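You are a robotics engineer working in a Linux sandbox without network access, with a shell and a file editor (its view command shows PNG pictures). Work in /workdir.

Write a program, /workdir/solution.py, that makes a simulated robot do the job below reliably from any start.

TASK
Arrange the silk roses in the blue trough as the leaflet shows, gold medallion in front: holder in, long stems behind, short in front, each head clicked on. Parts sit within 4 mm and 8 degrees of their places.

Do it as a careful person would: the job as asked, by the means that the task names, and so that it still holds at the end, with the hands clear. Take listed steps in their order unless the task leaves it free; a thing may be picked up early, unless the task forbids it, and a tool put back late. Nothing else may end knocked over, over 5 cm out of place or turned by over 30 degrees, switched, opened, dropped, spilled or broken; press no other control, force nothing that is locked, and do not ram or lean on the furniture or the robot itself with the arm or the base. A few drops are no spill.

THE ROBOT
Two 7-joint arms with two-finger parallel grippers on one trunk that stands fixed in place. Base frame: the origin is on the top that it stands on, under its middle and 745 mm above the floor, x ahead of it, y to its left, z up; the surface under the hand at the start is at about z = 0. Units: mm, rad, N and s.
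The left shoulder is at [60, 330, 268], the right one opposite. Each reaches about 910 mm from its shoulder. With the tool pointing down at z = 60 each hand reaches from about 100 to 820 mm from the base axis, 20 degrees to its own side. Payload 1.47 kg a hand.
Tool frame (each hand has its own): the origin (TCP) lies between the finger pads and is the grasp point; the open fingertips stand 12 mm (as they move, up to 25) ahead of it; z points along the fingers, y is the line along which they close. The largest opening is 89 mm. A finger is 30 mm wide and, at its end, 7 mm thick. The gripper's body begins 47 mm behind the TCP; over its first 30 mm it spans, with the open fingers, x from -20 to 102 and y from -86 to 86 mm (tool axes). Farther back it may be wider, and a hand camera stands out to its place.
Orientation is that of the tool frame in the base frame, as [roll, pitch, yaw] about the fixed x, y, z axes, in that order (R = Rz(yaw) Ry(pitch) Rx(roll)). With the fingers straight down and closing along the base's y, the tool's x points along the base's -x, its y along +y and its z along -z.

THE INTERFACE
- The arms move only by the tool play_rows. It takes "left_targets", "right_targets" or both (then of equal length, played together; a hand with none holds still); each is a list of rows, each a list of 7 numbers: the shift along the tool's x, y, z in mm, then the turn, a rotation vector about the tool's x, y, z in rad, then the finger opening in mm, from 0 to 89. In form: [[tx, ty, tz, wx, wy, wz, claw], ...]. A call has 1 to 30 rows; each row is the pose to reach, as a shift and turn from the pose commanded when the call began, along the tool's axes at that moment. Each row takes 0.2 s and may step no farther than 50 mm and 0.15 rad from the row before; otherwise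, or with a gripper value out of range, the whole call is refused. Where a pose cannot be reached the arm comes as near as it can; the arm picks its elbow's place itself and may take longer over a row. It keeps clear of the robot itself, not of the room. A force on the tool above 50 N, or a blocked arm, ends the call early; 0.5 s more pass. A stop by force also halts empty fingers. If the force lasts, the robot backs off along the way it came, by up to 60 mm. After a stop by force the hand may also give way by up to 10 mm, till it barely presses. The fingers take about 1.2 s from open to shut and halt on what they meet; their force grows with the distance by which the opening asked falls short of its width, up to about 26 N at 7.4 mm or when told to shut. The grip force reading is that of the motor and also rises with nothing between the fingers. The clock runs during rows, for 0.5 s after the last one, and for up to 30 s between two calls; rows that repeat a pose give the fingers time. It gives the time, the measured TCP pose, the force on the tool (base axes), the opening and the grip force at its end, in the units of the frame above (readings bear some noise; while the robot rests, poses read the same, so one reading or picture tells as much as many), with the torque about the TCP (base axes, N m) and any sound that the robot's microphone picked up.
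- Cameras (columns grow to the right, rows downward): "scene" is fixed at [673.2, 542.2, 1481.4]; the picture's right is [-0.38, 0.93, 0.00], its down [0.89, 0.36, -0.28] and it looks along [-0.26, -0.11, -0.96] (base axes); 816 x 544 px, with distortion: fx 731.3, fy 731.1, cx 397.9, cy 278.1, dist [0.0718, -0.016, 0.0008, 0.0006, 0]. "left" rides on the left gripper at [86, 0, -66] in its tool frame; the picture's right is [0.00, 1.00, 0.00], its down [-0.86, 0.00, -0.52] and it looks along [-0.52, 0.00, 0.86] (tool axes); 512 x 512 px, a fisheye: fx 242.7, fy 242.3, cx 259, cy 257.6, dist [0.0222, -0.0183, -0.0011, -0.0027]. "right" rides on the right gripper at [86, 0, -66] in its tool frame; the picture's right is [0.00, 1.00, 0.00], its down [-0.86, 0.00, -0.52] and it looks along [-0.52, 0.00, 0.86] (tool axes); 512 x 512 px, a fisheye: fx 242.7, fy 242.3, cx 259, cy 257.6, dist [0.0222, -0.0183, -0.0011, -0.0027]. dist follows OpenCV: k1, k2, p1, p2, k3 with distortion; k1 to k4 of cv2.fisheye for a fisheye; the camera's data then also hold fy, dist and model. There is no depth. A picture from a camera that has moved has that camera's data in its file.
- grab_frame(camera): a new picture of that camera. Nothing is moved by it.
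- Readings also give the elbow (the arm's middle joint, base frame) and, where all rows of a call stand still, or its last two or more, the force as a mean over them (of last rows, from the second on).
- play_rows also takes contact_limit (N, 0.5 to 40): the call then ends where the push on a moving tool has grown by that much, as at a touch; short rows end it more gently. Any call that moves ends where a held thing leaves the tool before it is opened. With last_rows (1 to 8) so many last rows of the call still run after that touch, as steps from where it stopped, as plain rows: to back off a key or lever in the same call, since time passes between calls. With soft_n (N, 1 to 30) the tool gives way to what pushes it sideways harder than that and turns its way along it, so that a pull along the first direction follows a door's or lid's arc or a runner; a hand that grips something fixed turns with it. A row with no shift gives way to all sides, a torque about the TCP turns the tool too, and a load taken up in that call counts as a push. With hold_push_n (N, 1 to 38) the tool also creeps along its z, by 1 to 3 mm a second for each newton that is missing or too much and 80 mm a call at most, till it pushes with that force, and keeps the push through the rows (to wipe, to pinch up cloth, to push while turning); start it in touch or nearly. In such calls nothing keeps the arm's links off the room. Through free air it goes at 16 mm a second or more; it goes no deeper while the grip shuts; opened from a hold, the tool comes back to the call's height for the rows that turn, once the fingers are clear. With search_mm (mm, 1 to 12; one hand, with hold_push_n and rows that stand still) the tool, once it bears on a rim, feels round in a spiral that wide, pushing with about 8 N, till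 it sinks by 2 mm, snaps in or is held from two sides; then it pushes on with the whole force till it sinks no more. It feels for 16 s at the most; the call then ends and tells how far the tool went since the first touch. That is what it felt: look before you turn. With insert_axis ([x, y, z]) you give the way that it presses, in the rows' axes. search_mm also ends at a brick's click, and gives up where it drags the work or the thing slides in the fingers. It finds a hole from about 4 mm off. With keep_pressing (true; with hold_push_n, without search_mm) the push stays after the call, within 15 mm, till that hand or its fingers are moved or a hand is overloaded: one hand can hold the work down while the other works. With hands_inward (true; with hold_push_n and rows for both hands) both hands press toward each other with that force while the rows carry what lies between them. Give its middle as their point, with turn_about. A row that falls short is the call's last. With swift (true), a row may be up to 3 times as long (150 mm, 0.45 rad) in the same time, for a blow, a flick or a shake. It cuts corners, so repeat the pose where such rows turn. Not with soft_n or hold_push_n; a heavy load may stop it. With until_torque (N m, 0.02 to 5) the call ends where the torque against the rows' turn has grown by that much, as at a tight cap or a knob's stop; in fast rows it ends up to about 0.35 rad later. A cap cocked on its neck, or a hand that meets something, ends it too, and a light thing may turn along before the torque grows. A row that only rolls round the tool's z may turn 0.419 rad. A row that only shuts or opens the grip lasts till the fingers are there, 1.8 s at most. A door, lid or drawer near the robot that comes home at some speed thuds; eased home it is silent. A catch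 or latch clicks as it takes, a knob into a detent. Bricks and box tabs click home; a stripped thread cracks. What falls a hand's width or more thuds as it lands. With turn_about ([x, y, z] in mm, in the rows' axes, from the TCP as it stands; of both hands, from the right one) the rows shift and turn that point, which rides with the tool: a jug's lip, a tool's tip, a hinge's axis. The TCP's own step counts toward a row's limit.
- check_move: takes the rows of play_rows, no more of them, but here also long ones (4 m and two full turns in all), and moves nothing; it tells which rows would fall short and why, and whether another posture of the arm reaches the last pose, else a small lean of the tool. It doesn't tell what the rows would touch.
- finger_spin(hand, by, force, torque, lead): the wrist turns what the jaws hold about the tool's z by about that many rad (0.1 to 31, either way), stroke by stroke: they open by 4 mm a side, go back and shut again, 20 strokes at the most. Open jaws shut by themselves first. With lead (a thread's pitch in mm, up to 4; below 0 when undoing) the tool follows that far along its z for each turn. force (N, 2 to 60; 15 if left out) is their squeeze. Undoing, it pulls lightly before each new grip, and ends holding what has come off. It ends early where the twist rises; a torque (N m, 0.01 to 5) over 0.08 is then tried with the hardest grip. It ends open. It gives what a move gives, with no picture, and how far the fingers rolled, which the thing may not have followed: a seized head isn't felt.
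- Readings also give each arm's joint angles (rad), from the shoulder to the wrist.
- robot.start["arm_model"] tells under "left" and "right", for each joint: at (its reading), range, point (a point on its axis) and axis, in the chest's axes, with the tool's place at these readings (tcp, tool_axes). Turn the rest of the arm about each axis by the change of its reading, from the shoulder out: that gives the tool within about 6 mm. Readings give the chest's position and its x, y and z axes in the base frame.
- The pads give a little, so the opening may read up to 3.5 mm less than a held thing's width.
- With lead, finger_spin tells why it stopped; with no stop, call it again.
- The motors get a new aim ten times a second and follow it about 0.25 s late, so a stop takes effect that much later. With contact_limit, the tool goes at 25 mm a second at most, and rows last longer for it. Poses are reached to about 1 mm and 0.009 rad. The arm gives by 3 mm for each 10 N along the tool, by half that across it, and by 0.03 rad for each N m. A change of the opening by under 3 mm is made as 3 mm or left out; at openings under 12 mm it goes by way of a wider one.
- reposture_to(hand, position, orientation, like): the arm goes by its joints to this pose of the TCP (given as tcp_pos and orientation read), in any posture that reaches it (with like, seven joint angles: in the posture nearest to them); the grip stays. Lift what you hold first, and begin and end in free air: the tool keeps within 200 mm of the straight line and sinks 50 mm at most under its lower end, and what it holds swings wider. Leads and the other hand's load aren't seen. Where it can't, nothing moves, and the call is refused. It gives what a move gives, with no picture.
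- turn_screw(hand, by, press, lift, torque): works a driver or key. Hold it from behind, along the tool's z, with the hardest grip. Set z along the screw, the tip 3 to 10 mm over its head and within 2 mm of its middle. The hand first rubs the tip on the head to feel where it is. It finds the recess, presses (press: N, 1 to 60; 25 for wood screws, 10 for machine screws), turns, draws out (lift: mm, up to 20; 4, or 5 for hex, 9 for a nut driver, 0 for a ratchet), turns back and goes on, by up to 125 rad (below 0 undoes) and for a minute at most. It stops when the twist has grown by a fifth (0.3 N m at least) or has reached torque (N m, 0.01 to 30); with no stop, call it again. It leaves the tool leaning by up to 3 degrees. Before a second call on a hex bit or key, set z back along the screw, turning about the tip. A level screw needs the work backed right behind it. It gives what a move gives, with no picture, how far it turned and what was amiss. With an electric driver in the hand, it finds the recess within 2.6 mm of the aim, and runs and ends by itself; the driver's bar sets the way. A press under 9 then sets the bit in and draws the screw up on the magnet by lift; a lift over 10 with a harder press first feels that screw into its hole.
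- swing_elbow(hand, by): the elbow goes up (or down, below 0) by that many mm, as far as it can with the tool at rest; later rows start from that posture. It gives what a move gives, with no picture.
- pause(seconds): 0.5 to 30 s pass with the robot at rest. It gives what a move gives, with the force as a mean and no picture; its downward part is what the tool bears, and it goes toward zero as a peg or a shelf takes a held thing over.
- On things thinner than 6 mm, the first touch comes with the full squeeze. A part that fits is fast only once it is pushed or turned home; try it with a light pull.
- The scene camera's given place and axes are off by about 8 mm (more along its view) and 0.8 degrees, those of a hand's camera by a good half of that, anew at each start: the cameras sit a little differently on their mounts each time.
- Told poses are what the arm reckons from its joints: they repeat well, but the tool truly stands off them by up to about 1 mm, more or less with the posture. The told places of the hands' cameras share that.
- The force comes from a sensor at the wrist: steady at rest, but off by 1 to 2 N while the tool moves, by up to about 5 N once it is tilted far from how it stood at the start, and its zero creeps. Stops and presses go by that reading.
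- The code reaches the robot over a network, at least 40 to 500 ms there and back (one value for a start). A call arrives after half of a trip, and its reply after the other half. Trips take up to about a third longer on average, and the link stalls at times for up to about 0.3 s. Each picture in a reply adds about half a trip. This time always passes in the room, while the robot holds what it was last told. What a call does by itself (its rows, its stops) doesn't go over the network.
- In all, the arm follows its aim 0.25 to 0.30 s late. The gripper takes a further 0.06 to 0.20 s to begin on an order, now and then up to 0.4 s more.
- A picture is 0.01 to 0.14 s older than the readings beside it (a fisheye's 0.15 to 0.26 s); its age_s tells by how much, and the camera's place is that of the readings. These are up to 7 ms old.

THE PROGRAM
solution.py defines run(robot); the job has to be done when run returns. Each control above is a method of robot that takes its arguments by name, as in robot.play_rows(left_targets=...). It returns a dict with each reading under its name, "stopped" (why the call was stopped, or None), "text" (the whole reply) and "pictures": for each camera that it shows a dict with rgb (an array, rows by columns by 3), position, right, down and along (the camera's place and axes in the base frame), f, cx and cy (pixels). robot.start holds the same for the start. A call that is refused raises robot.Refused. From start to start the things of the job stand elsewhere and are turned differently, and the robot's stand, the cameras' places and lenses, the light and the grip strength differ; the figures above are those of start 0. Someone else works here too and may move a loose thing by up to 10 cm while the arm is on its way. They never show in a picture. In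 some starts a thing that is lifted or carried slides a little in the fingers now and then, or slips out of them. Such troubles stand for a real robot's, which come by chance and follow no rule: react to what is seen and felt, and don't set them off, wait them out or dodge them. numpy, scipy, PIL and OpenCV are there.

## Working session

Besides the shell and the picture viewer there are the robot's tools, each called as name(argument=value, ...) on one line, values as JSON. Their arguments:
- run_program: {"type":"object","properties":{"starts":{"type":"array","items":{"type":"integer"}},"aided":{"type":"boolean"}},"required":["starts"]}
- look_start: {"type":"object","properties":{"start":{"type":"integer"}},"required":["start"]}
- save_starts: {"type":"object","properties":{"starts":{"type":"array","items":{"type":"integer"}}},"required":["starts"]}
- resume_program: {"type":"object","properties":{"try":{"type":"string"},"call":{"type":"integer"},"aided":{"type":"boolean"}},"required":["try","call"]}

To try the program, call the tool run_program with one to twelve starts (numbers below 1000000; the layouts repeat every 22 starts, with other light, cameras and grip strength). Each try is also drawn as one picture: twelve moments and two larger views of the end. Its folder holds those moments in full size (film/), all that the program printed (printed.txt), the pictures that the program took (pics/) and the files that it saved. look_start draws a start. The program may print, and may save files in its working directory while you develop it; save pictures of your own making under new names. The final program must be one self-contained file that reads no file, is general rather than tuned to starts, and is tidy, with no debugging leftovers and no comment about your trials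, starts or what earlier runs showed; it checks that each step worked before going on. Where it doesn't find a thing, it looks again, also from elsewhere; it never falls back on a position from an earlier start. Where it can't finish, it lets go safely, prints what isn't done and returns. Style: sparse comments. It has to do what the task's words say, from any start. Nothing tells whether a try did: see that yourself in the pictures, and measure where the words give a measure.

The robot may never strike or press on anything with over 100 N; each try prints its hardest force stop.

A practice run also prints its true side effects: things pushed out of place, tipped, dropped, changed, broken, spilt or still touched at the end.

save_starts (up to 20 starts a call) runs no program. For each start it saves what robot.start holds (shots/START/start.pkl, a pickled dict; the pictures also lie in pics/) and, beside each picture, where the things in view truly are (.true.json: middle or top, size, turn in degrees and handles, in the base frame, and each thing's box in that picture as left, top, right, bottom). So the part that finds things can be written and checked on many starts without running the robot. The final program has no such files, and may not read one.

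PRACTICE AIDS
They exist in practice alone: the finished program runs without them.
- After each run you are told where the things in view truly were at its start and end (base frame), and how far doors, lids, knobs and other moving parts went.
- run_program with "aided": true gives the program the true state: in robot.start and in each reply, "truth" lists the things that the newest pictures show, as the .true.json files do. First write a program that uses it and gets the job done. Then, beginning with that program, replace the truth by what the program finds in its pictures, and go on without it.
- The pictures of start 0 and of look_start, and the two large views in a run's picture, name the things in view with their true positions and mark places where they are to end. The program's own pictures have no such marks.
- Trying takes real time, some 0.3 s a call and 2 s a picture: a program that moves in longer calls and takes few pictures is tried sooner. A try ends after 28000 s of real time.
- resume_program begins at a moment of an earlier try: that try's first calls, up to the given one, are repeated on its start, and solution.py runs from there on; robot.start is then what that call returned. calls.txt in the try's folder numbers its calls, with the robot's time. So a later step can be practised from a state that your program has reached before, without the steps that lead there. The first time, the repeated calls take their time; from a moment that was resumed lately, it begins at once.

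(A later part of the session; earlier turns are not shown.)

```bash
cd /workdir; ls; ls dev; ls runs | tail -20; wc -l dev/*.py
```

```text
dbg.txt
dev
pics
runs
shots
solution.py
start0
v
aid.py
aid2_body.py
build.sh
c3.npy
cam.py
data.py
dbg.py
e1.py
e10.py
e11.py
e12.py
e2.py
e3.py
e4.py
e5.py
e6.py
e7.py
e8.py
e9.py
edit.py
final.py
final_v1.txt
hold.py
job.py
kin.py
lay.py
lean.py
mont.py
motion.py
mounts.pkl
off.py
pecks.sh
pk.py
pk2.py
pk3.py
res.py
show.sh
t1.py
t10.py
t11.py
t2.py
t3.py
t4.py
t5.py
t6.py
t7.py
t8.py
t9.py
tmp.py
u1.py
u10.py
u2.py
u3.py
u4.py
u5.py
u6.py
u7.py
u8.py
u9.py
vis0.py
vision.py
w1.py
w10.py
w11.py
w12.py
w13.py
w14.py
w15.py
w16.py
w2.py
w3.py
w4.py
w5.py
w6.py
w7.py
w8.py
w9.py
xlib.py
035_start205
035_start208
035_start215
035_start216
036_start20
036_start21
036_start300
036_start302
036_start304
036_start317
036_start318
036_start319
036_start323
036_start330
036_start331
036_start337
037_start319
037_start323
037_start330
037_start337
   156 dev/aid.py
   142 dev/aid2_body.py
    32 dev/cam.py
    14 dev/data.py
    61 dev/dbg.py
    26 dev/e1.py
    50 dev/e10.py
    36 dev/e11.py
   139 dev/e12.py
    84 dev/e2.py
   175 dev/e3.py
    83 dev/e4.py
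    10 dev/e5.py
    17 dev/e6.py
    27 dev/e7.py
    38 dev/e8.py
    28 dev/e9.py
     8 dev/edit.py
    19 dev/final.py
     9 dev/hold.py
   683 dev/job.py
    45 dev/kin.py
     8 dev/lay.py
     6 dev/lean.py
    18 dev/mont.py
   168 dev/motion.py
    12 dev/off.py
    15 dev/pk.py
    14 dev/pk2.py
    12 dev/pk3.py
    13 dev/res.py
     4 dev/t1.py
    23 dev/t10.py
    11 dev/t11.py
    14 dev/t2.py
    16 dev/t3.py
     9 dev/t4.py
    21 dev/t5.py
    17 dev/t6.py
    14 dev/t7.py
    19 dev/t8.py
    22 dev/t9.py
    10 dev/tmp.py
    18 dev/u1.py
    33 dev/u10.py
     9 dev/u2.py
    16 dev/u3.py
    28 dev/u4.py
    14 dev/u5.py
    12 dev/u6.py
    22 dev/u7.py
     8 dev/u8.py
    18 dev/u9.py
   188 dev/vis0.py
   361 dev/vision.py
     5 dev/w1.py
    14 dev/w10.py
    18 dev/w11.py
    12 dev/w12.py
    16 dev/w13.py
    18 dev/w14.py
    17 dev/w15.py
     8 dev/w16.py
    18 dev/w2.py
    30 dev/w3.py
    16 dev/w4.py
    13 dev/w5.py
    22 dev/w6.py
    13 dev/w7.py
    11 dev/w8.py
    17 dev/w9.py
    77 dev/xlib.py
  3380 total
```

```bash
cd /workdir; cat dev/job.py
```

```text
# Holes are numbered as in HOLES; the odd ones are in the back row, away from the medallion.
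STEMS = {3: "long", 5: "long", 1: "long", 2: "short", 4: "short", 0: "short"}
HEADS = {0: "pink", 2: "yellow", 4: "pink", 1: "white", 3: "red", 5: "white"}
GRASP = {"long": 119.0, "short": 92.0}
ACROSS = {"long": 94.0, "short": 83.0}
ASKEW = math.radians(20)
CRUISE = 275.0
LENS = np.array([86.0, 0.0, -66.0])
STATIONS = (0, 217, 1.3), (1, 217, -1.4), (1, 165, 1.4), (2, 165, 0), (2, 217, 1.3), (0, 165, -1.3)


def hand(claw):
    """Boxes (low and high corner, in the tool's axes) round the fingers, links, body, camera and wrist."""
    halves = (16 + claw / 2, 58 + claw / 3, 55, 25, 55)
    spans = ((-16, 16, 26), (-9, 9, -25), (-26, 32, -47), (30, 114, -62), (-55, 55, -115))
    return np.array([[[low, -half, -330], [high, half, front]] for half, (low, high, front) in zip(halves, spans)])


def around(step, turns):
    """Offsets in a plane, from the middle outward."""
    grid = box(*[np.arange(-turns, turns + 1)] * 2, [0]) @ [[1, 0, 0], [0.5, 0.87, 0], [0, 0, 0]]
    offsets = [step * p for p in grid if np.linalg.norm(p) < turns + 0.1]
    return sorted(offsets, key=lambda p: math.hypot(p[0], 1.1 * p[1]))


class Job:
    def __init__(self, robot):
        self.robot, self.arm = robot, Arm(robot, "left")
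        self.mount = np.zeros(6)
        self.trough = self.holder = self.held = self.width = self.taken = self.spare = self.view = None
        self.filled, self.stems, self.heads, self.loose = False, {}, {}, []
        self.surveys = 0
        self.troubles = Trouble, robot.Refused, ValueError, cv2.error

    # Moving and looking

    def look(self):
        return View(self.robot.grab_frame(camera="left")["pictures"]["left"], self.arm, self.mount)

    def postures(self, p, R):
        return [q for q in self.arm.chain.postures(p, R) if q[5] * self.arm.wrist > 0]

    def reaches(self, p, R):
        return bool(self.postures(p, R))

    def strain(self, p, heading):
        """How far the last joint is turned at this pose."""
        return min((abs(q[6]) for q in self.postures(p, down(heading))), default=PI)

    def clear(self, p, R, but=None):
        """Whether the hand at this pose keeps off all known things."""
        things = [thing for thing in self.loose + self.placed() + [self.trough] if not but or span(thing.p, but.p) > 15]
        points, boxes = ((np.vstack([thing.cloud() for thing in things]) - p) @ R)[:, None], hand(self.arm.claw)
        return not ((points > boxes[:, 0] - 5) & (points < boxes[:, 1] + 5)).all(2).any()

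    def rise(self, z=CRUISE, gently=0):
        if gently:
            self.arm.shift(gently * UP, step=6)
        for _ in range(3):
            if self.arm.p[2] < z - 5:
                self.arm.shift((z - self.arm.p[2]) * UP, step=25)
        if self.held:
            self.holding()

    def hover(self, p, headings, ahead=0.0):
        """Go over the things to the first heading in reach, with the point ahead of the TCP at p."""
        poses = [(p - ahead * way(a), down(a)) for a in headings]
        for p, R in sorted(poses, key=lambda pose: not self.reaches(*pose)):
            if self.arm.travel(p, R):
                return
            if self.arm.stopped:
                raise Trouble("the arm met something on its way")
        raise Trouble("a place is out of reach")

    def ease(self, p, R=None, step=8, limit=4):
        if not self.arm.move(p, R, step=step, contact_limit=limit):
            raise Trouble("the hand touched something")

    def survey(self, low=-40, high=640):
        """Pictures along the board, from other places each time."""
        self.rise()
        x, ys = 400 - 20 * (self.surveys % 3), np.linspace(low, high, round((high - low) / 150) + 1 + self.surveys % 2)
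        self.surveys += 1
        views = []
        for y in ys[::-1] if self.arm.p[1] > ys.mean() else ys:
            self.hover(np.array([x, y, CRUISE]), (PI, 2.5, 3.8))
            views.append(self.look())
        return views

    def lengthwise(self, thing):
        return thing.yaw % PI + np.array([0, PI])

    def nearer_first(self, headings):
        return sorted(headings, key=lambda a: abs(wrap(a - self.arm.yaw)))

    def place(self, hole):
        return at(self.trough.point(HOLES[hole]), TOP)

    def placed(self):
        return [thing.on(self.trough) for thing in (*self.stems.values(), *self.heads.values())]

    def in_hand(self):
        return [self.held.on(self.arm)] if self.held else []

    def refit_trough(self, views, trough, blurs=(3, 1)):
        things = [thing.on(trough) for thing in (*self.stems.values(), *self.heads.values())] + self.in_hand()
        cover = "filled trough" if self.filled else "trough"
        return fit(without(views, things), cover, trough, (9, 9, 0, 0, 0, 0.2), blurs=blurs)

    def track(self):
        """Find the trough again from where the hand is. True if it is where it was."""
        self.view = self.look()
        seen = self.refit_trough([self.view], self.trough)
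        if seen.share > 0.8 and np.abs(seen.point(HOLES) - self.trough.point(HOLES)).max() < 3.5:
            return True
        seen = self.refit_trough([self.view], seen, (5, 2, 1))
        self.trough = seen if seen.share > 0.8 else self.spot_trough(self.survey(100, 500))
        return False

    def approach(self, pose):
        """Hover at pose(), a place and its headings, till the trough is found where it was."""
        for _ in range(4):
            self.hover(*pose())
            if self.held:
                self.holding()
            if self.track():
                return
        raise Trouble("the trough doesn't stay put")

    def spot_trough(self, views):
        seen = find_trough(views)
        if seen is None:
            raise Trouble("the trough isn't seen")
        if self.trough and seen.R[:, 0] @ self.trough.R[:, 0] < 0:
            seen = seen.moved(0, spin(PI), seen.p)
        return self.refit_trough(nearest(views, seen.p, 2), seen, (5, 2, 1))

    def tool_pose(self, target):
        """The pose of the tool that brings the held thing to target."""
        R = target.R @ self.held.R.T
        return target.p - R @ self.held.p, R

    def take(self, thing, width):
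        self.arm.grip(0)
        if abs(self.arm.gap - width) > 3.5:
            self.arm.grip(min(89, width + 25))
            raise Trouble(f"the grip missed ({thing.kind})")
        held, pads = thing.seen_from(self.arm), np.array([1, 0, 1])
        self.held = Thing(held.kind, held.p * pads, turning(held.R[:, 2], held.R[:, 2] * pads) @ held.R)
        self.loose = [other for other in self.loose if span(other.p, thing.p) > 15]
        self.width, self.taken = width, (self.arm.p, self.arm.R)

    def lift(self, z=CRUISE):
        """Raise what was gripped. If it is caught, a light and steady pull eases it out."""
        arm = self.arm
        free, rest = arm.p[2] + 22, arm.force[2]
        arm.shift(25 * UP, step=6, contact_limit=5)
        for _ in range(40):
            if arm.p[2] > free:
                return self.rise(z)
            arm.shift(np.clip(3 - 0.3 * (rest - arm.force[2]), 0, 3) * UP, settle=12)
        self.release(self.width + 12)
        raise Trouble("it is caught")

    def holding(self):
        if self.arm.gap < 0.6 * self.width:
            kind, self.held = self.held.kind, None
            raise Trouble(f"it slipped out of the fingers ({kind})")

    def release(self, claw):
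        self.arm.grip(claw)
        self.held = None

    def lower(self):
        """Lower the held thing onto the board, let go and rise. Tells where it was left."""
        arm = self.arm
        lowest = self.held.on(arm).cloud()[:, 2].min()
        if arm.shift((BOARD + 20 - lowest) * UP, step=12, contact_limit=3):
            arm.shift(-36 * UP, step=2, contact_limit=2)
        left = self.held.on(arm)
        self.release(min(89, self.width + 20))
        self.rise(gently=40)
        return left

    def set_down(self):
        """Put a head back on its pin, and anything else on the free part of the board."""
        self.rise(CRUISE + 30)
        if self.held.kind in HEADS.values():
            p, R = self.taken
            self.hover(at(p, CRUISE), [bearing(R[:, 0])])
            self.ease(p + 25 * UP, R, step=20)
            self.arm.move(p, R, step=2, contact_limit=3)
            return self.release(70)
        headings = self.arm.yaw + np.array([0, 0.8, -0.8, 1.6, -1.6, PI])
        free = [a for a in headings if self.clear(at(self.spare, 45), down(a))]
        self.hover(at(self.spare, CRUISE + 30), free or headings)
        self.lower()

    # Trough and holder

    def prepare(self):
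        """Find trough and holder, calibrate the camera on the holder's holes, and find the front."""
        self.arm.grip(89)
        views = self.survey()
        self.holder = self.spot_holder(views)
        self.spare = self.holder.p
        for _ in range(4):
            sights = []
            for k, z, aside in STATIONS:
                heading = bearing(self.holder.p - self.arm.chain.shoulder) + 1.1 + 2 * k
                self.hover(at(self.holder.p - 70 * way(heading + aside), z), heading + np.array([0, 0.4, -0.4]))
                view = self.look()
                match = match_holes(view, TOP - 27, 0.15)
                if match:
                    sights.append((view, *match))
                    self.holder = match[0]
            if len(sights) > 4:
                mount, self.holder, error = calibrate(sights)
                if error < 0.5:
                    break
            else:
                self.holder = self.spot_holder(self.survey())
        else:
            raise Trouble("the camera couldn't be calibrated")
        self.mount = mount
        self.trough = self.spot_trough([view.place(mount) for view in views])
        self.overlook()
        self.find_front()

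    def find_front(self):
        """Look at the trough's far side: it bears the medallion, or it is plain blue and is the back."""
        if self.trough.R[:, 1] @ (self.trough.p - self.arm.chain.shoulder) > 0:
            self.trough = self.trough.moved(0, spin(PI), self.trough.p)
        middle, plain = self.trough.point(box(np.arange(-6, 7, 2), [-52], np.arange(54, 67, 2))), 0
        headings = self.trough.yaw - PI / 2 + np.array([0, 0.5, -0.5, 1, -1])
        for aside in (0, 50, -50, 90, -90):
            self.hover(self.trough.point([aside, -150, 215]), headings, LENS[0])
            view = self.look()
            gold, blue = (np.nan_to_num(view.sample(COVER[cover](view), middle)).mean() for cover in ("gold", "trough"))
            if gold > 0.3:
                return
            plain += blue > 0.6
            if plain == 2:
                self.trough = self.trough.moved(0, spin(PI), self.trough.p)
                return
        raise Trouble("the medallion isn't seen")

    def spot_holder(self, views):
        matches = [(span(view.p, match[0].p), match[0]) for view in views
                   for match in [match_holes(view, TOP - 27, 0.15)] if match]
        if not matches:
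            raise Trouble("the holder isn't seen")
        return min(matches, key=lambda match: match[0])[1]

    def overlook(self):
        """Measure the empty trough from straight above."""
        self.rise(215)
        self.approach(lambda: (at(self.trough.p, 215), self.lengthwise(self.trough), 60))
        self.trough = self.refit_trough([self.view], self.trough)

    def pick_holder(self):
        arm = self.arm
        arm.grip(89)
        self.overlook()
        for _ in range(6):
            self.hover(at(self.holder.p, 215), self.lengthwise(self.holder))
            before = self.holder
            self.ease(at(before.p, 150), step=20)
            match = match_holes(self.look(), TOP - 27, 0.04)
            self.holder = match[0] if match else self.spot_holder(self.survey())
            if match and span(before.p, self.holder.p) < 1.5:
                break
            self.rise(215)
        else:
            raise Trouble("the holder doesn't stay put")
        self.spare = self.holder.p
        heading = arm.yaw + wrap(self.holder.yaw - arm.yaw, PI)
        arm.claw = 40
        self.ease(at(self.holder.p, 115), down(heading), step=15)
        self.ease(at(self.holder.p, 81), down(heading))
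        self.take(Thing("holder", self.holder.p, spin(heading)), 10)
        self.lift(228)

    def put_holder(self):
        arm = self.arm
        self.pick_holder()
        for _ in range(2):
            self.track()
            self.hover(at(self.trough.p, 228), self.nearer_first(self.lengthwise(self.trough)))
            level = lambda p, z: Thing("holder", at(p, z), spin(arm.yaw + wrap(self.trough.yaw - arm.yaw, PI)))
            for z in (150, 135):
                self.holding()
                seen = fit([self.look()], "holder", self.held.on(arm), (3, 1, 5, 0.01, 0.03, 0.05), arm.R, arm.p)
                self.held = seen.seen_from(arm)
                arm.move(*self.tool_pose(level(self.trough.p, z)), step=10, contact_limit=5)
            for offset in around(2.2, 1):
                self.aim(level(self.trough.p + offset, 135), 5)
                if arm.shift(-16 * UP, step=3, contact_limit=5):
                    arm.shift(-46 * UP, step=5, contact_limit=6)
                self.holding()
                if self.held.on(arm).p[2] < TOP + 15:
                    self.release(40)
                    self.filled = True
                    return self.rise(215)
                arm.shift((135 - self.held.on(arm).p[2]) * UP, step=8)
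            self.rise(228)
            self.hover(at(self.spare, 228), self.lengthwise(self.holder))
        raise Trouble("the holder doesn't go into the trough")

    def check_holder(self):
        self.arm.grip(89)
        for turn in (0, 1, -1):
            self.approach(lambda: (at(self.trough.p, 215), self.lengthwise(self.trough) + turn, 40))
            match = match_holes(self.view, TOP, 0.025)
            if match and span(match[0].p, self.trough.p) < 6:
                return
        raise Trouble("the holder doesn't sit in the trough")

    # Stems

    def pick_stem(self, stem, hole):
        arm, length = self.arm, LENGTH[stem.kind]
        goal, foot = self.place(hole), stem.p[2]
        self.rise()
        facing = stem.yaw % PI + PI * (stem.yaw % PI < 1)
        self.hover(at(stem.p, 230), facing + np.array([0.8, 0.8 + PI, -0.8, PI - 0.8]))
        arm.grip(24)
        views = [self.look()]
        stem = self.study(views, stem)

        def merit(a):
            pick, put = down(stem.yaw + a), down(self.trough.yaw + a)
            return (not self.clear(at(stem.p, foot + GRASP[stem.kind]), pick, stem),
                    not (self.reaches(at(goal, 310), put) and self.reaches(at(stem.p, 230), pick)))

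        heading = stem.yaw + min((ASKEW, PI - ASKEW, -ASKEW, PI + ASKEW), key=merit)
        self.hover(at(stem.p, 230), [heading])
        self.ease(at(stem.p, foot + length + 42), down(heading), step=15)
< truncated lines 339-368 >
... @ arm.R.T, spot + ring(5, 0)], 1)
        stem, pads = self.held.on(arm), arm.p + 15 * arm.R[:, 2]
        seen = fit([view], "stem on holder", stem, (0.5, 0.4, 2, 0.012, 0.03, 0.2), arm.R, pads, (2, 1))
        self.held = Thing(stem.kind, seen.p, seen.R @ spin(stem.yaw - seen.yaw)).seen_from(arm)
        return spot

    def aim(self, target, limit=3):
        """Bring the held thing to target, closing the gap that the first move leaves."""
        p, R = self.tool_pose(target)
        for _ in range(3):
            moved = self.arm.move(p, R, step=8, settle=1, contact_limit=limit)
            if not moved or span(self.held.on(self.arm).p, target.p) < 0.25:
                break

    def peck(self, hole, goal, yaw, rings):
        """Try the held stem at goal and round about it till it sinks in, and let go. False if it doesn't."""
        arm, kind = self.arm, self.held.kind
        level, touched = TOP + 7, False
        for offset in [np.zeros(3)] + around(0.9, rings):
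            self.aim(Thing(kind, at(goal + spin(arm.yaw) @ offset, level), spin(yaw)))
            arm.shift((TOP - 8 - level) * UP, step=2, contact_limit=2.5)
            if not arm.stopped:
                arm.shift((FLOOR - 7 - self.held.on(arm).p[2]) * UP, step=5, contact_limit=4)
            self.holding()
            foot = self.held.on(arm).p
            if foot[2] < TOP - 12:
                # The holder has some play in the trough; the stem draws it to the middle.
                arm.shift(self.place(hole) - goal, contact_limit=5)
                self.release(24)
                stem = Thing(kind, at(self.place(hole), FLOOR), spin(yaw), TOP - FLOOR)
                self.stems[hole] = stem.seen_from(self.trough)
                return True
            if not touched or foot[2] > TOP + 0.5:
                # The touch tells how far along the line of sight the foot is.
                ray, touched = self.held.p - LENS, True
                self.held = self.held.moved(ray * (TOP - foot[2]) / (arm.R @ ray)[2])
            level = self.held.on(arm).p[2] + 2.5
            arm.shift(2.5 * UP)
        return False

    def put_stem(self, hole):
        def over(goal, z):
            return self.tool_pose(Thing(self.held.kind, at(goal, z), self.trough.R))

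        def pose():
            p, R = over(self.place(hole), 200)
            return p, [bearing(R[:, 0])]

        self.approach(pose)
        goal = self.spot_hole(self.view, hole)
        for rings in (1, 2, 3):
            for _ in range(2):
                self.ease(*over(goal, TOP + 28), step=12)
                before, goal = self.held, self.sight(hole)
                if np.linalg.norm(before.p - self.held.p) < 2:
                    break
            if self.peck(hole, goal, self.trough.yaw, rings):
                return
        raise Trouble("the stem doesn't go into its hole")

    def measure(self, view, hole, *turns):
        """The stem in a hole as a view shows it, tried with these turns; None if it isn't seen there."""
        stem = self.stems[hole].on(self.trough)
        things = [thing for thing in self.placed() if span(thing.p, stem.p) > 10] + self.in_hand()
        view.hide([part for thing in things for part in thing.parts()], 2)
        guesses = [stem.moved(0, spin(turn), stem.p) for turn in turns]
        seen = max((fit([view], "stem on holder", guess, (2, 2, 0, 0, 0, 0.3)) for guess in guesses),
                   key=lambda seen: seen.gain)
        return seen if seen.share > 0.5 and span(seen.p, stem.p) < 9 else None

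    def check_stem(self, hole):
        """Look down on a stem in its hole, and turn it if its leaves don't run along the trough."""
        arm = self.arm
        for turns in (3, 2, 1, 0):
            self.rise(225)
            arm.move(at(self.place(hole), 225) - LENS[0] * way(arm.yaw))
            stem = self.measure(self.look(), hole, 0, PI / 3, -PI / 3)
            if stem is None:
                del self.stems[hole]
                raise Trouble("the stem isn't in its hole")
            self.stems[hole] = stem.seen_from(self.trough)
            error = wrap(self.trough.yaw - stem.yaw, PI)
            if not turns or abs(error) < 0.075:
                return
            end = min(self.lengthwise(self.trough) - np.sign(error) * ASKEW,
                      key=lambda a: self.strain(at(stem.p, 225), a - error / 2))
            self.hover(at(stem.p, 225), [end - error])
            self.ease(at(stem.p, FLOOR + GRASP[stem.kind]), down(end - error))
            arm.grip(0)
            arm.move(arm.p, down(end), contact_limit=6)
            arm.grip(24)

    def pick_lying(self, stem, lean):
        """Grip a lying stem above its leaves, the hand leaning toward its top."""
        arm, kind = self.arm, stem.kind
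        middle, heading = stem.point([0, 0, LENGTH[kind] / 2]), bearing(stem.R[:, 2])
        arm.grip(20)
        views = []
        for turn in (1.2, -1.2):
            self.rise(215)
            self.hover(at(middle, 215), heading + turn * np.array([1, 1.4, 0.6]))
            if self.clear(at(middle, 110), arm.R, stem):
                self.ease(at(middle, 110), step=20)
            views.append(self.look())
        seen = best_fit(views, lying(middle, stem.R[:, 2]), (8, 8, 8, 0.5, 0.5, 0.5))
        if seen.share < 0.7 or seen.kind != kind:
            raise Trouble("the stem isn't where it was")
        grasp, heading = seen.point([0, 0, ACROSS[kind]]), bearing(seen.R[:, 2])
        turns = [down(a) @ Rot.from_euler("y", -lean).as_matrix() for a in (heading, heading + PI)[:2 - bool(lean)]]
        turns = [R for R in turns if self.clear(grasp - 20 * R[:, 2], R, stem)]
        if not turns:
            raise Trouble("there is no room for the hand at the stem")
        self.rise(215)
        self.hover(at(grasp, 215), [bearing(R[:, 0]) for R in turns])
        R = max(turns, key=lambda R: R[:, 0] @ arm.R[:, 0])
        level = grasp - 26 * R[:, 2]
        self.ease(level + 45 * UP, R, step=15)
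        self.ease(level + 14 * UP, R, step=8)
        arm.move(level - 9 * UP, R, step=2, contact_limit=3)
        if arm.p[2] - 15 * math.sin(lean) > level[2] - 1.5:
            raise Trouble("the fingers don't get down beside the stem")
        self.take(seen, 8)
        self.lift()

    def stand_up(self, stem, hole):
        """Lay a fallen stem on the free part of the board, take it anew there and put it in with a level hand."""
        arm = self.arm
        self.approach(lambda: (at(self.place(hole), 225), self.lengthwise(self.trough), LENS[0]))
        goal = self.spot_hole(self.view, hole)
        self.pick_lying(stem, 0)
        arm.wrist = 1
        along = self.trough.yaw + PI * (HOLES[hole, 0] > 0)
        self.hover(at(self.spare, CRUISE), [along + PI * (self.held.R[0, 2] < 0)])
        self.pick_lying(self.lower(), 0.35)
        upright = turning(self.held.on(arm).R[:, 2], UP) @ self.held.on(arm).R
        if not arm.move(*self.tool_pose(Thing(stem.kind, at(self.spare, 150), upright))):
            raise Trouble("the stem can't be turned upright")
        self.holding()
        held = self.held.on(arm)
        view = self.look().hide([held.point(np.vstack([ring(9, 25), ring(9, 135)]))])
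        seen = fit([view], "stem", held, (0, 0, 0, 0, 0.05, 0), arm.R, held.point([0, 0, ACROSS[stem.kind]]), (2, 1))
        self.held = seen.seen_from(arm)
        poses = [self.tool_pose(Thing(stem.kind, at(goal, z), spin(seen.yaw))) for z in (150, TOP + 10, FLOOR)]
        if not self.clear(*poses[2]):
            raise Trouble("there is no room for the hand at the hole")
        self.ease(*poses[0], step=20, limit=6)
        self.ease(*poses[1], step=12)
        if not self.peck(hole, goal, seen.yaw, 4):
            raise Trouble("the stem doesn't go into its hole")
        self.rise(gently=50)
        arm.wrist = -1
        self.hover(at(goal, CRUISE), self.lengthwise(self.trough), LENS[0])

    def choose(self, kind):
        if not any(thing.kind == kind for thing in self.loose):
            self.take_stock()
        things = [thing for thing in self.loose if thing.kind == kind]
        if not things:
            raise Trouble("none is seen")
        return min(things, key=lambda thing: (thing.lean > 0.2, span(thing.p, self.trough.p)))

    def plant(self, hole):
        stem = self.choose(STEMS[hole])
        if stem.lean > 0.2:
            self.stand_up(stem, hole)
        else:
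            self.pick_stem(stem, hole)
            self.put_stem(hole)
        self.check_stem(hole)

    def take_stock(self):
        self.arm.grip(89)
        views = self.survey()
        self.loose = find_stems(views, self.trough)
        for colour in set(HEADS.values()):
            wanted = sum(HEADS[hole] == colour and hole not in self.heads for hole in HEADS)
            self.loose += find_heads(views, self.trough, colour)[:wanted]

    # Heads

    def pick_head(self, head):
        arm = self.arm
        self.rise()
        arm.claw = 70
        heading = min(PI / 2 + np.array([0, 0.7, -0.7, PI / 2, PI]), key=lambda a: (
            not self.clear(at(head.p, 57), down(a), head), not self.reaches(at(head.p, 240), down(a))))
        self.hover(at(head.p, CRUISE), [heading])
        for z in (140, 100):
            self.ease(at(head.p, z), down(heading), step=20)
            view, before = self.look(), head
            head = fit([view], head.kind, head, (9, 9, 0, 0, 0, 0), blurs=(5, 2, 1))
            if head.share < 0.8 or shade(view, head) != head.kind:
                raise Trouble("the head isn't where it was")
        if span(before.p, head.p) > 4:
            raise Trouble("the head has moved")
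        self.ease(at(head.p, 57), down(heading))
        self.take(head, 48.5)
        self.lift()

    def put_head(self, hole):
        arm, kind = self.arm, self.held.kind
        seat = FLOOR + LENGTH[STEMS[hole]] + 21
        self.approach(lambda: (at(self.stems[hole].on(self.trough).p, CRUISE),
                               self.trough.yaw + self.held.yaw + np.array([0, PI, 0.7, -0.7])))
        goal, R = (self.measure(self.view, hole, 0) or self.stems[hole].on(self.trough)).p, arm.R.copy()
        upright = lambda p, z: Thing(kind, at(p, z), down(bearing(R[:, 0])) @ self.held.R)
        outward = at(goal - arm.chain.shoulder, 0) / span(goal, arm.chain.shoulder)
        self.ease(*self.tool_pose(upright(goal, seat + 22)), step=12)
        level, highest = seat + 18, seat + 8
        for offset in around(1.7, 1) + around(1.7, 3):
            self.aim(upright(goal + R @ offset, level))
            arm.shift((seat - 6 - level) * UP, step=2.5, contact_limit=3)
            self.holding()
            z = self.held.on(arm).p[2]
            highest = max(highest, z)
            if z < highest - 2:
                arm.shift(-9 * (UP + 0.3 * outward), step=2, contact_limit=17)
                if "snap" in arm.text:
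                    arm.move(*self.tool_pose(upright(self.place(hole), self.held.on(arm).p[2] + 0.5)), contact_limit=8)
                    self.release(64)
                    self.heads[hole] = Thing(kind, at(self.place(hole), seat + 2.5)).seen_from(self.trough)
                    return
            level = highest + 3
            arm.shift((level - self.held.on(arm).p[2]) * UP)
        raise Trouble("the head doesn't click on")

    def spot_head(self, views, hole):
        head = self.heads[hole].on(self.trough)
        others = [self.heads[other].on(self.trough) for other in self.heads if other != hole]
        seen = fit(without(views, others), head.kind, head, (4, 4, 0, 0, 0, 0))
        if seen.share < 0.6 or span(seen.p, head.p) > 10:
            del self.heads[hole]
            raise Trouble(f"the {head.kind} head isn't on its stem")
        return seen

    def crown(self, hole):
        self.pick_head(self.choose(HEADS[hole]))
        self.put_head(hole)
        self.rise(self.arm.p[2] + 55)
        self.spot_head([self.look()], hole)

    def straighten(self):
        """Look the roses over from two sides, and draw those that lean upright with the fingertips."""
        arm = self.arm
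        for rounds in (3, 2, 1, 0):
            self.rise(330)
            arm.grip(0)
            views = []
            for heading in self.nearer_first(self.lengthwise(self.trough)):
                self.hover(at(self.trough.p, 330), heading + np.array([0, 0.4, -0.4]), LENS[0])
                views.append(self.look())
            self.trough = self.refit_trough(views, self.trough)
            heads = {hole: self.spot_head(views, hole) for hole in list(self.heads)}
            leaning = [hole for hole, head in heads.items() if span(head.p, self.place(hole)) > (3.2 if rounds else 4)]
            if not leaning:
                return
            for hole in leaning if rounds else []:
                top = heads[hole].p + 35.5 * UP
                self.ease(at(top, CRUISE), step=20)
                self.ease(top + 8 * UP)
                arm.shift(-14 * UP, step=1, contact_limit=1.5)
                arm.shift(at(self.place(hole) - top, -1), step=1.5)
                self.rise(gently=10)
        print("not done: a rose still leans")

    # The whole job

    def attempt(self, name, step, done=lambda: False, tries=4):
        for _ in range(tries):
            try:
                step()
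                return True
            except self.troubles as trouble:
                print(f"{name}: {trouble}")
                self.recover()
                self.loose, self.arm.wrist = [], -1
                if done():
                    return True
        print(f"not done: {name}")
        return False

    def recover(self):
        for let_go in (self.set_down, self.set_down, self.lower):
            try:
                if self.held:
                    let_go()
                return self.rise()
            except self.troubles as trouble:
                print(f"letting go: {trouble}")

    def park_right(self):
        right = Arm(self.robot, "right")
        if right.p[1] > -250:
            right.move(at(right.p, max(right.p[2], 330)))
            right.move(np.array([480, -380, 380]), down(PI / 2), step=40)

    def run(self):
        self.park_right()
        if (self.attempt("finding the trough", self.prepare) and self.attempt("holder", self.put_holder)
                and self.attempt("holder's seat", self.check_holder)):
            for hole, kind in STEMS.items():
                self.attempt(f"{kind} stem", lambda: self.plant(hole), lambda: hole in self.stems)
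            self.loose = []
            for hole, colour in HEADS.items():
                if hole in self.stems:
                    self.attempt(f"{colour} head", lambda: self.crown(hole))
                else:
                    print(f"not done: {colour} head")
            self.attempt("looking the roses over", self.straighten, tries=2)
        else:
            print("not done: stems and heads")
        self.rise(330)


def run(robot):
    Job(robot).run()
```

```bash
cd /workdir; sed -n 336,372p dev/job.py; cat dev/motion.py
```

```text
        heading = stem.yaw + min((ASKEW, PI - ASKEW, -ASKEW, PI + ASKEW), key=merit)
        self.hover(at(stem.p, 230), [heading])
        self.ease(at(stem.p, foot + length + 42), down(heading), step=15)
        views.append(self.look())
        seen = self.study(views, stem)
        if span(seen.p, stem.p) > 2.5 or seen.kind != stem.kind:
            raise Trouble("the stem has moved")
        heading += wrap(seen.yaw - stem.yaw, PI)
        self.ease(at(seen.p, seen.p[2] + length + 30), down(heading))
        self.ease(at(seen.p, seen.p[2] + GRASP[stem.kind]), down(heading))
        self.take(Thing(seen.kind, seen.p, seen.R), 8)
        self.lift(GRASP[stem.kind] + 160)

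    def study(self, views, stem):
        """A standing stem's length, place and heading, from close by."""
        guesses = [Thing(kind, stem.p, spin(stem.yaw + turn), SOCKET) for kind in LENGTH for turn in (0, PI)]
        doubt = (4, 4, 0.5 * len(views) - 0.5, 0, 0, 0.3)
        seen = max((fit(views, "stem", guess, doubt) for guess in guesses), key=lambda seen: seen.gain)
        if seen.share < 0.75:
            raise Trouble("the stem isn't where it was")
        return seen

    def spot_hole(self, view, hole):
        spots = [spot for spot in view.hit(view.holes(), TOP) if span(spot, self.place(hole)) < 7]
        return spots[0] if spots else self.place(hole)

    def sight(self, hole):
        """Measure the held stem and the hole under it in one picture."""
        arm, view = self.arm, self.look()
        self.holding()
        spot = self.spot_hole(view, hole)
        view.hide([part for thing in self.placed() for part in thing.parts()], 2)
        view.hide([arm.p + box((-16, 16), (-9, 9), (-25, 28)) @ arm.R.T, spot + ring(5, 0)], 1)
        stem, pads = self.held.on(arm), arm.p + 15 * arm.R[:, 2]
        seen = fit([view], "stem on holder", stem, (0.5, 0.4, 2, 0.012, 0.03, 0.2), arm.R, pads, (2, 1))
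        self.held = Thing(stem.kind, seen.p, seen.R @ spin(stem.yaw - seen.yaw)).seen_from(arm)
        return spot
"""Arrange the silk roses in the blue trough with the left arm and its camera. Units: mm, rad, N."""
import copy
import itertools
import math

import cv2
import numpy as np
from scipy.optimize import least_squares
from scipy.spatial.transform import Rotation as Rot

PI = math.pi
UP = np.array([0.0, 0.0, 1.0])


def wrap(a, period=2 * PI):
    return (a + period / 2) % period - period / 2


def way(a):
    return np.array([math.cos(a), math.sin(a), 0.0])


def at(p, z):
    return np.array([p[0], p[1], z], float)


def span(a, b):
    return math.hypot(a[0] - b[0], a[1] - b[1])


def down(yaw):
    """Tool axes with the fingers straight down and the camera's side toward yaw."""
    return np.column_stack([way(yaw), way(yaw - PI / 2), -UP])


def turning(a, b):
    """The shortest turn from direction a to direction b."""
    axis = np.cross(a, b)
    return Rot.from_rotvec(axis / max(np.linalg.norm(axis), 1e-9) * math.atan2(np.linalg.norm(axis), a @ b)).as_matrix()


def bearing(d):
    return math.atan2(d[1], d[0])


class Trouble(Exception):
    pass


class Chain:
    """Kinematics of one arm, used to keep its elbow out of the room behind the robot."""

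    def __init__(self, start, side):
        model, chest = start["arm_model"][side], np.array(start["chest position"])
        self.zero, self.limits = np.array(model["at"]), np.array(model["range"])
        self.points, self.tcp = np.array(model["point"]) + chest, np.array(model["tcp"]) + chest
        self.axes = np.array([a / np.linalg.norm(a) for a in np.array(model["axis"])])
        self.tool = np.array(model["tool_axes"]).T
        self.shoulder = self.points[0]

    def forward(self, q):
        R, t, points, axes = np.eye(3), np.zeros(3), [], []
        turns = Rot.from_rotvec(self.axes * (q - self.zero)[:, None]).as_matrix()
        for p, a, turn in zip(self.points, self.axes, turns):
            points.append(R @ p + t)
            axes.append(R @ a)
            t, R = t + R @ (p - turn @ p), R @ turn
        return R @ self.tcp + t, R @ self.tool, np.array(points), np.array(axes)

    def solve(self, p, R, q):
        """Joint angles near q for a pose, with the fifth joint kept; None if there are none."""
        for _ in range(40):
            here, turned, points, axes = self.forward(q)
            error = np.r_[p - here, 300 * Rot.from_matrix(R @ turned.T).as_rotvec()]
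            if np.linalg.norm(error) < 0.5:
                q = np.r_[q[:6], wrap(q[6])]
                room = np.minimum(q - self.limits[:, 0], self.limits[:, 1] - q)
                return q if room.min() > 0.05 and room[6] > 0.15 and q[3] > 0.6 else None
            J = np.vstack([np.cross(axes, here - points).T, 300 * axes.T])
            J[:, 4] = 0
            step = J.T @ np.linalg.solve(J @ J.T + 25 * np.eye(6), error)
            q = q + step / max(1.0, np.abs(step).max() / 0.3)
        return None

    def postures(self, p, R):
        """Postures for a pose. With the wrist turned over, the elbow stays forward near the shoulder."""
        outward = bearing(p - self.shoulder)
        roll = bearing(R[:, 0]) - outward
        found = []
        for q5, q6, q7 in ((2.95, -1.2, roll - PI), (0.0, 1.2, roll)):
            for lean in (-0.35, 0.35):
                q = self.solve(p, R, np.array([-outward, lean, 0.0, 2.1, q5, q6, q7]))
                if q is not None and abs(q[2]) < 1.9 and self.forward(q)[2][2:4, 0].min() > -115:
                    found.append(q)
        return found

    def lowest(self, q0, q1):
        return min(self.forward(q0 + t * (q1 - q0))[0][2] for t in np.linspace(0, 1, 11))


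class Arm:
    def __init__(self, robot, side):
        self.robot, self.side = robot, side
        self.chain = Chain(robot.start, side)
        self.claw, self.wrist = 89.0, -1
        self.read(robot.start)

    def read(self, reply):
        get = lambda key: np.array(reply[f"{self.side}_{key}"], float)
        self.p, self.q, self.force = get("tcp_pos"), get("joint angles"), get("ft_force")
        self.R = Rot.from_euler("xyz", get("orientation")).as_matrix()
        self.yaw = bearing(self.R[:, 0])
        self.gap, self.text, self.stopped = float(get("finger_gap")), reply["text"], reply["stopped"]

    def play(self, rows, **options):
        rows = [[float(v) for v in row] + [float(self.claw)] for row in rows]
        self.read(self.robot.play_rows(**{f"{self.side}_targets": rows}, **options))

    def shift(self, d, turn=(0, 0, 0), step=30, settle=0, **options):
        """Straight move by d (base axes). True if nothing stopped it."""
        d, turn = self.R.T @ np.asarray(d, float), np.asarray(turn, float)
        n = min(30 - settle, math.ceil(max(np.linalg.norm(d) / step, np.linalg.norm(turn) / 0.14, 1)))
        self.play([np.r_[d, turn] * min(k / n, 1) for k in range(1, n + settle + 1)], **options)
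        return not self.stopped and "out of reach" not in self.text

    def move(self, p, R=None, **options):
        R = down(self.yaw) if R is None else R
        return self.shift(p - self.p, Rot.from_matrix(self.R.T @ R).as_rotvec(), **options)

    def grip(self, claw):
        self.claw = claw
        self.play([np.zeros(6)] * 2)

    def swing(self, q, floor, splits=3):
        """Go by the joints to posture q, in shorter hops where one would dip or is refused."""
        p, R = self.chain.forward(q)[:2]
        if not splits or self.chain.lowest(self.q, q) > floor - 12:
            try:
                self.read(self.robot.reposture_to(
                    hand=self.side, position=p.tolist(), like=q.tolist(),
                    orientation=Rot.from_matrix(R).as_euler("xyz").tolist()))
                return not self.stopped and np.linalg.norm(self.p - p) < 15
            except self.robot.Refused:
                if not splits:
                    return False
        half = (self.q + q) / 2
        p, R = self.chain.forward(half)[:2]
        raised = self.chain.solve(at(p, max(p[2], floor)), R, half)
        return self.swing(half if raised is None else raised, floor, splits - 1) and self.swing(q, floor, splits - 1)

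    def travel(self, p, R):
        """Go through free air to a pose, in a posture that keeps the elbow clear."""
        floor = min(self.p[2], p[2])
        cost = lambda q: (q[5] * self.wrist < 0, np.abs(q - self.q)[:4].max())
        for q in sorted(self.chain.postures(p, R), key=cost):
            if (q[5] * self.q[5] > 0 or self.turn_wrist()) and self.swing(q, floor):
                return True
            if self.stopped:
                break
        return False

    def turn_wrist(self):
        options = self.chain.postures(self.chain.shoulder + [350, 0, 60], down(PI / 2))
        for sign in (np.sign(self.q[5]), -np.sign(self.q[5])):
            q = min((q for q in options if q[5] * sign > 0), key=lambda q: np.abs(q - self.q)[:4].max())
            if not self.swing(q, min(self.p[2], 280)):
                return False
        return True
```

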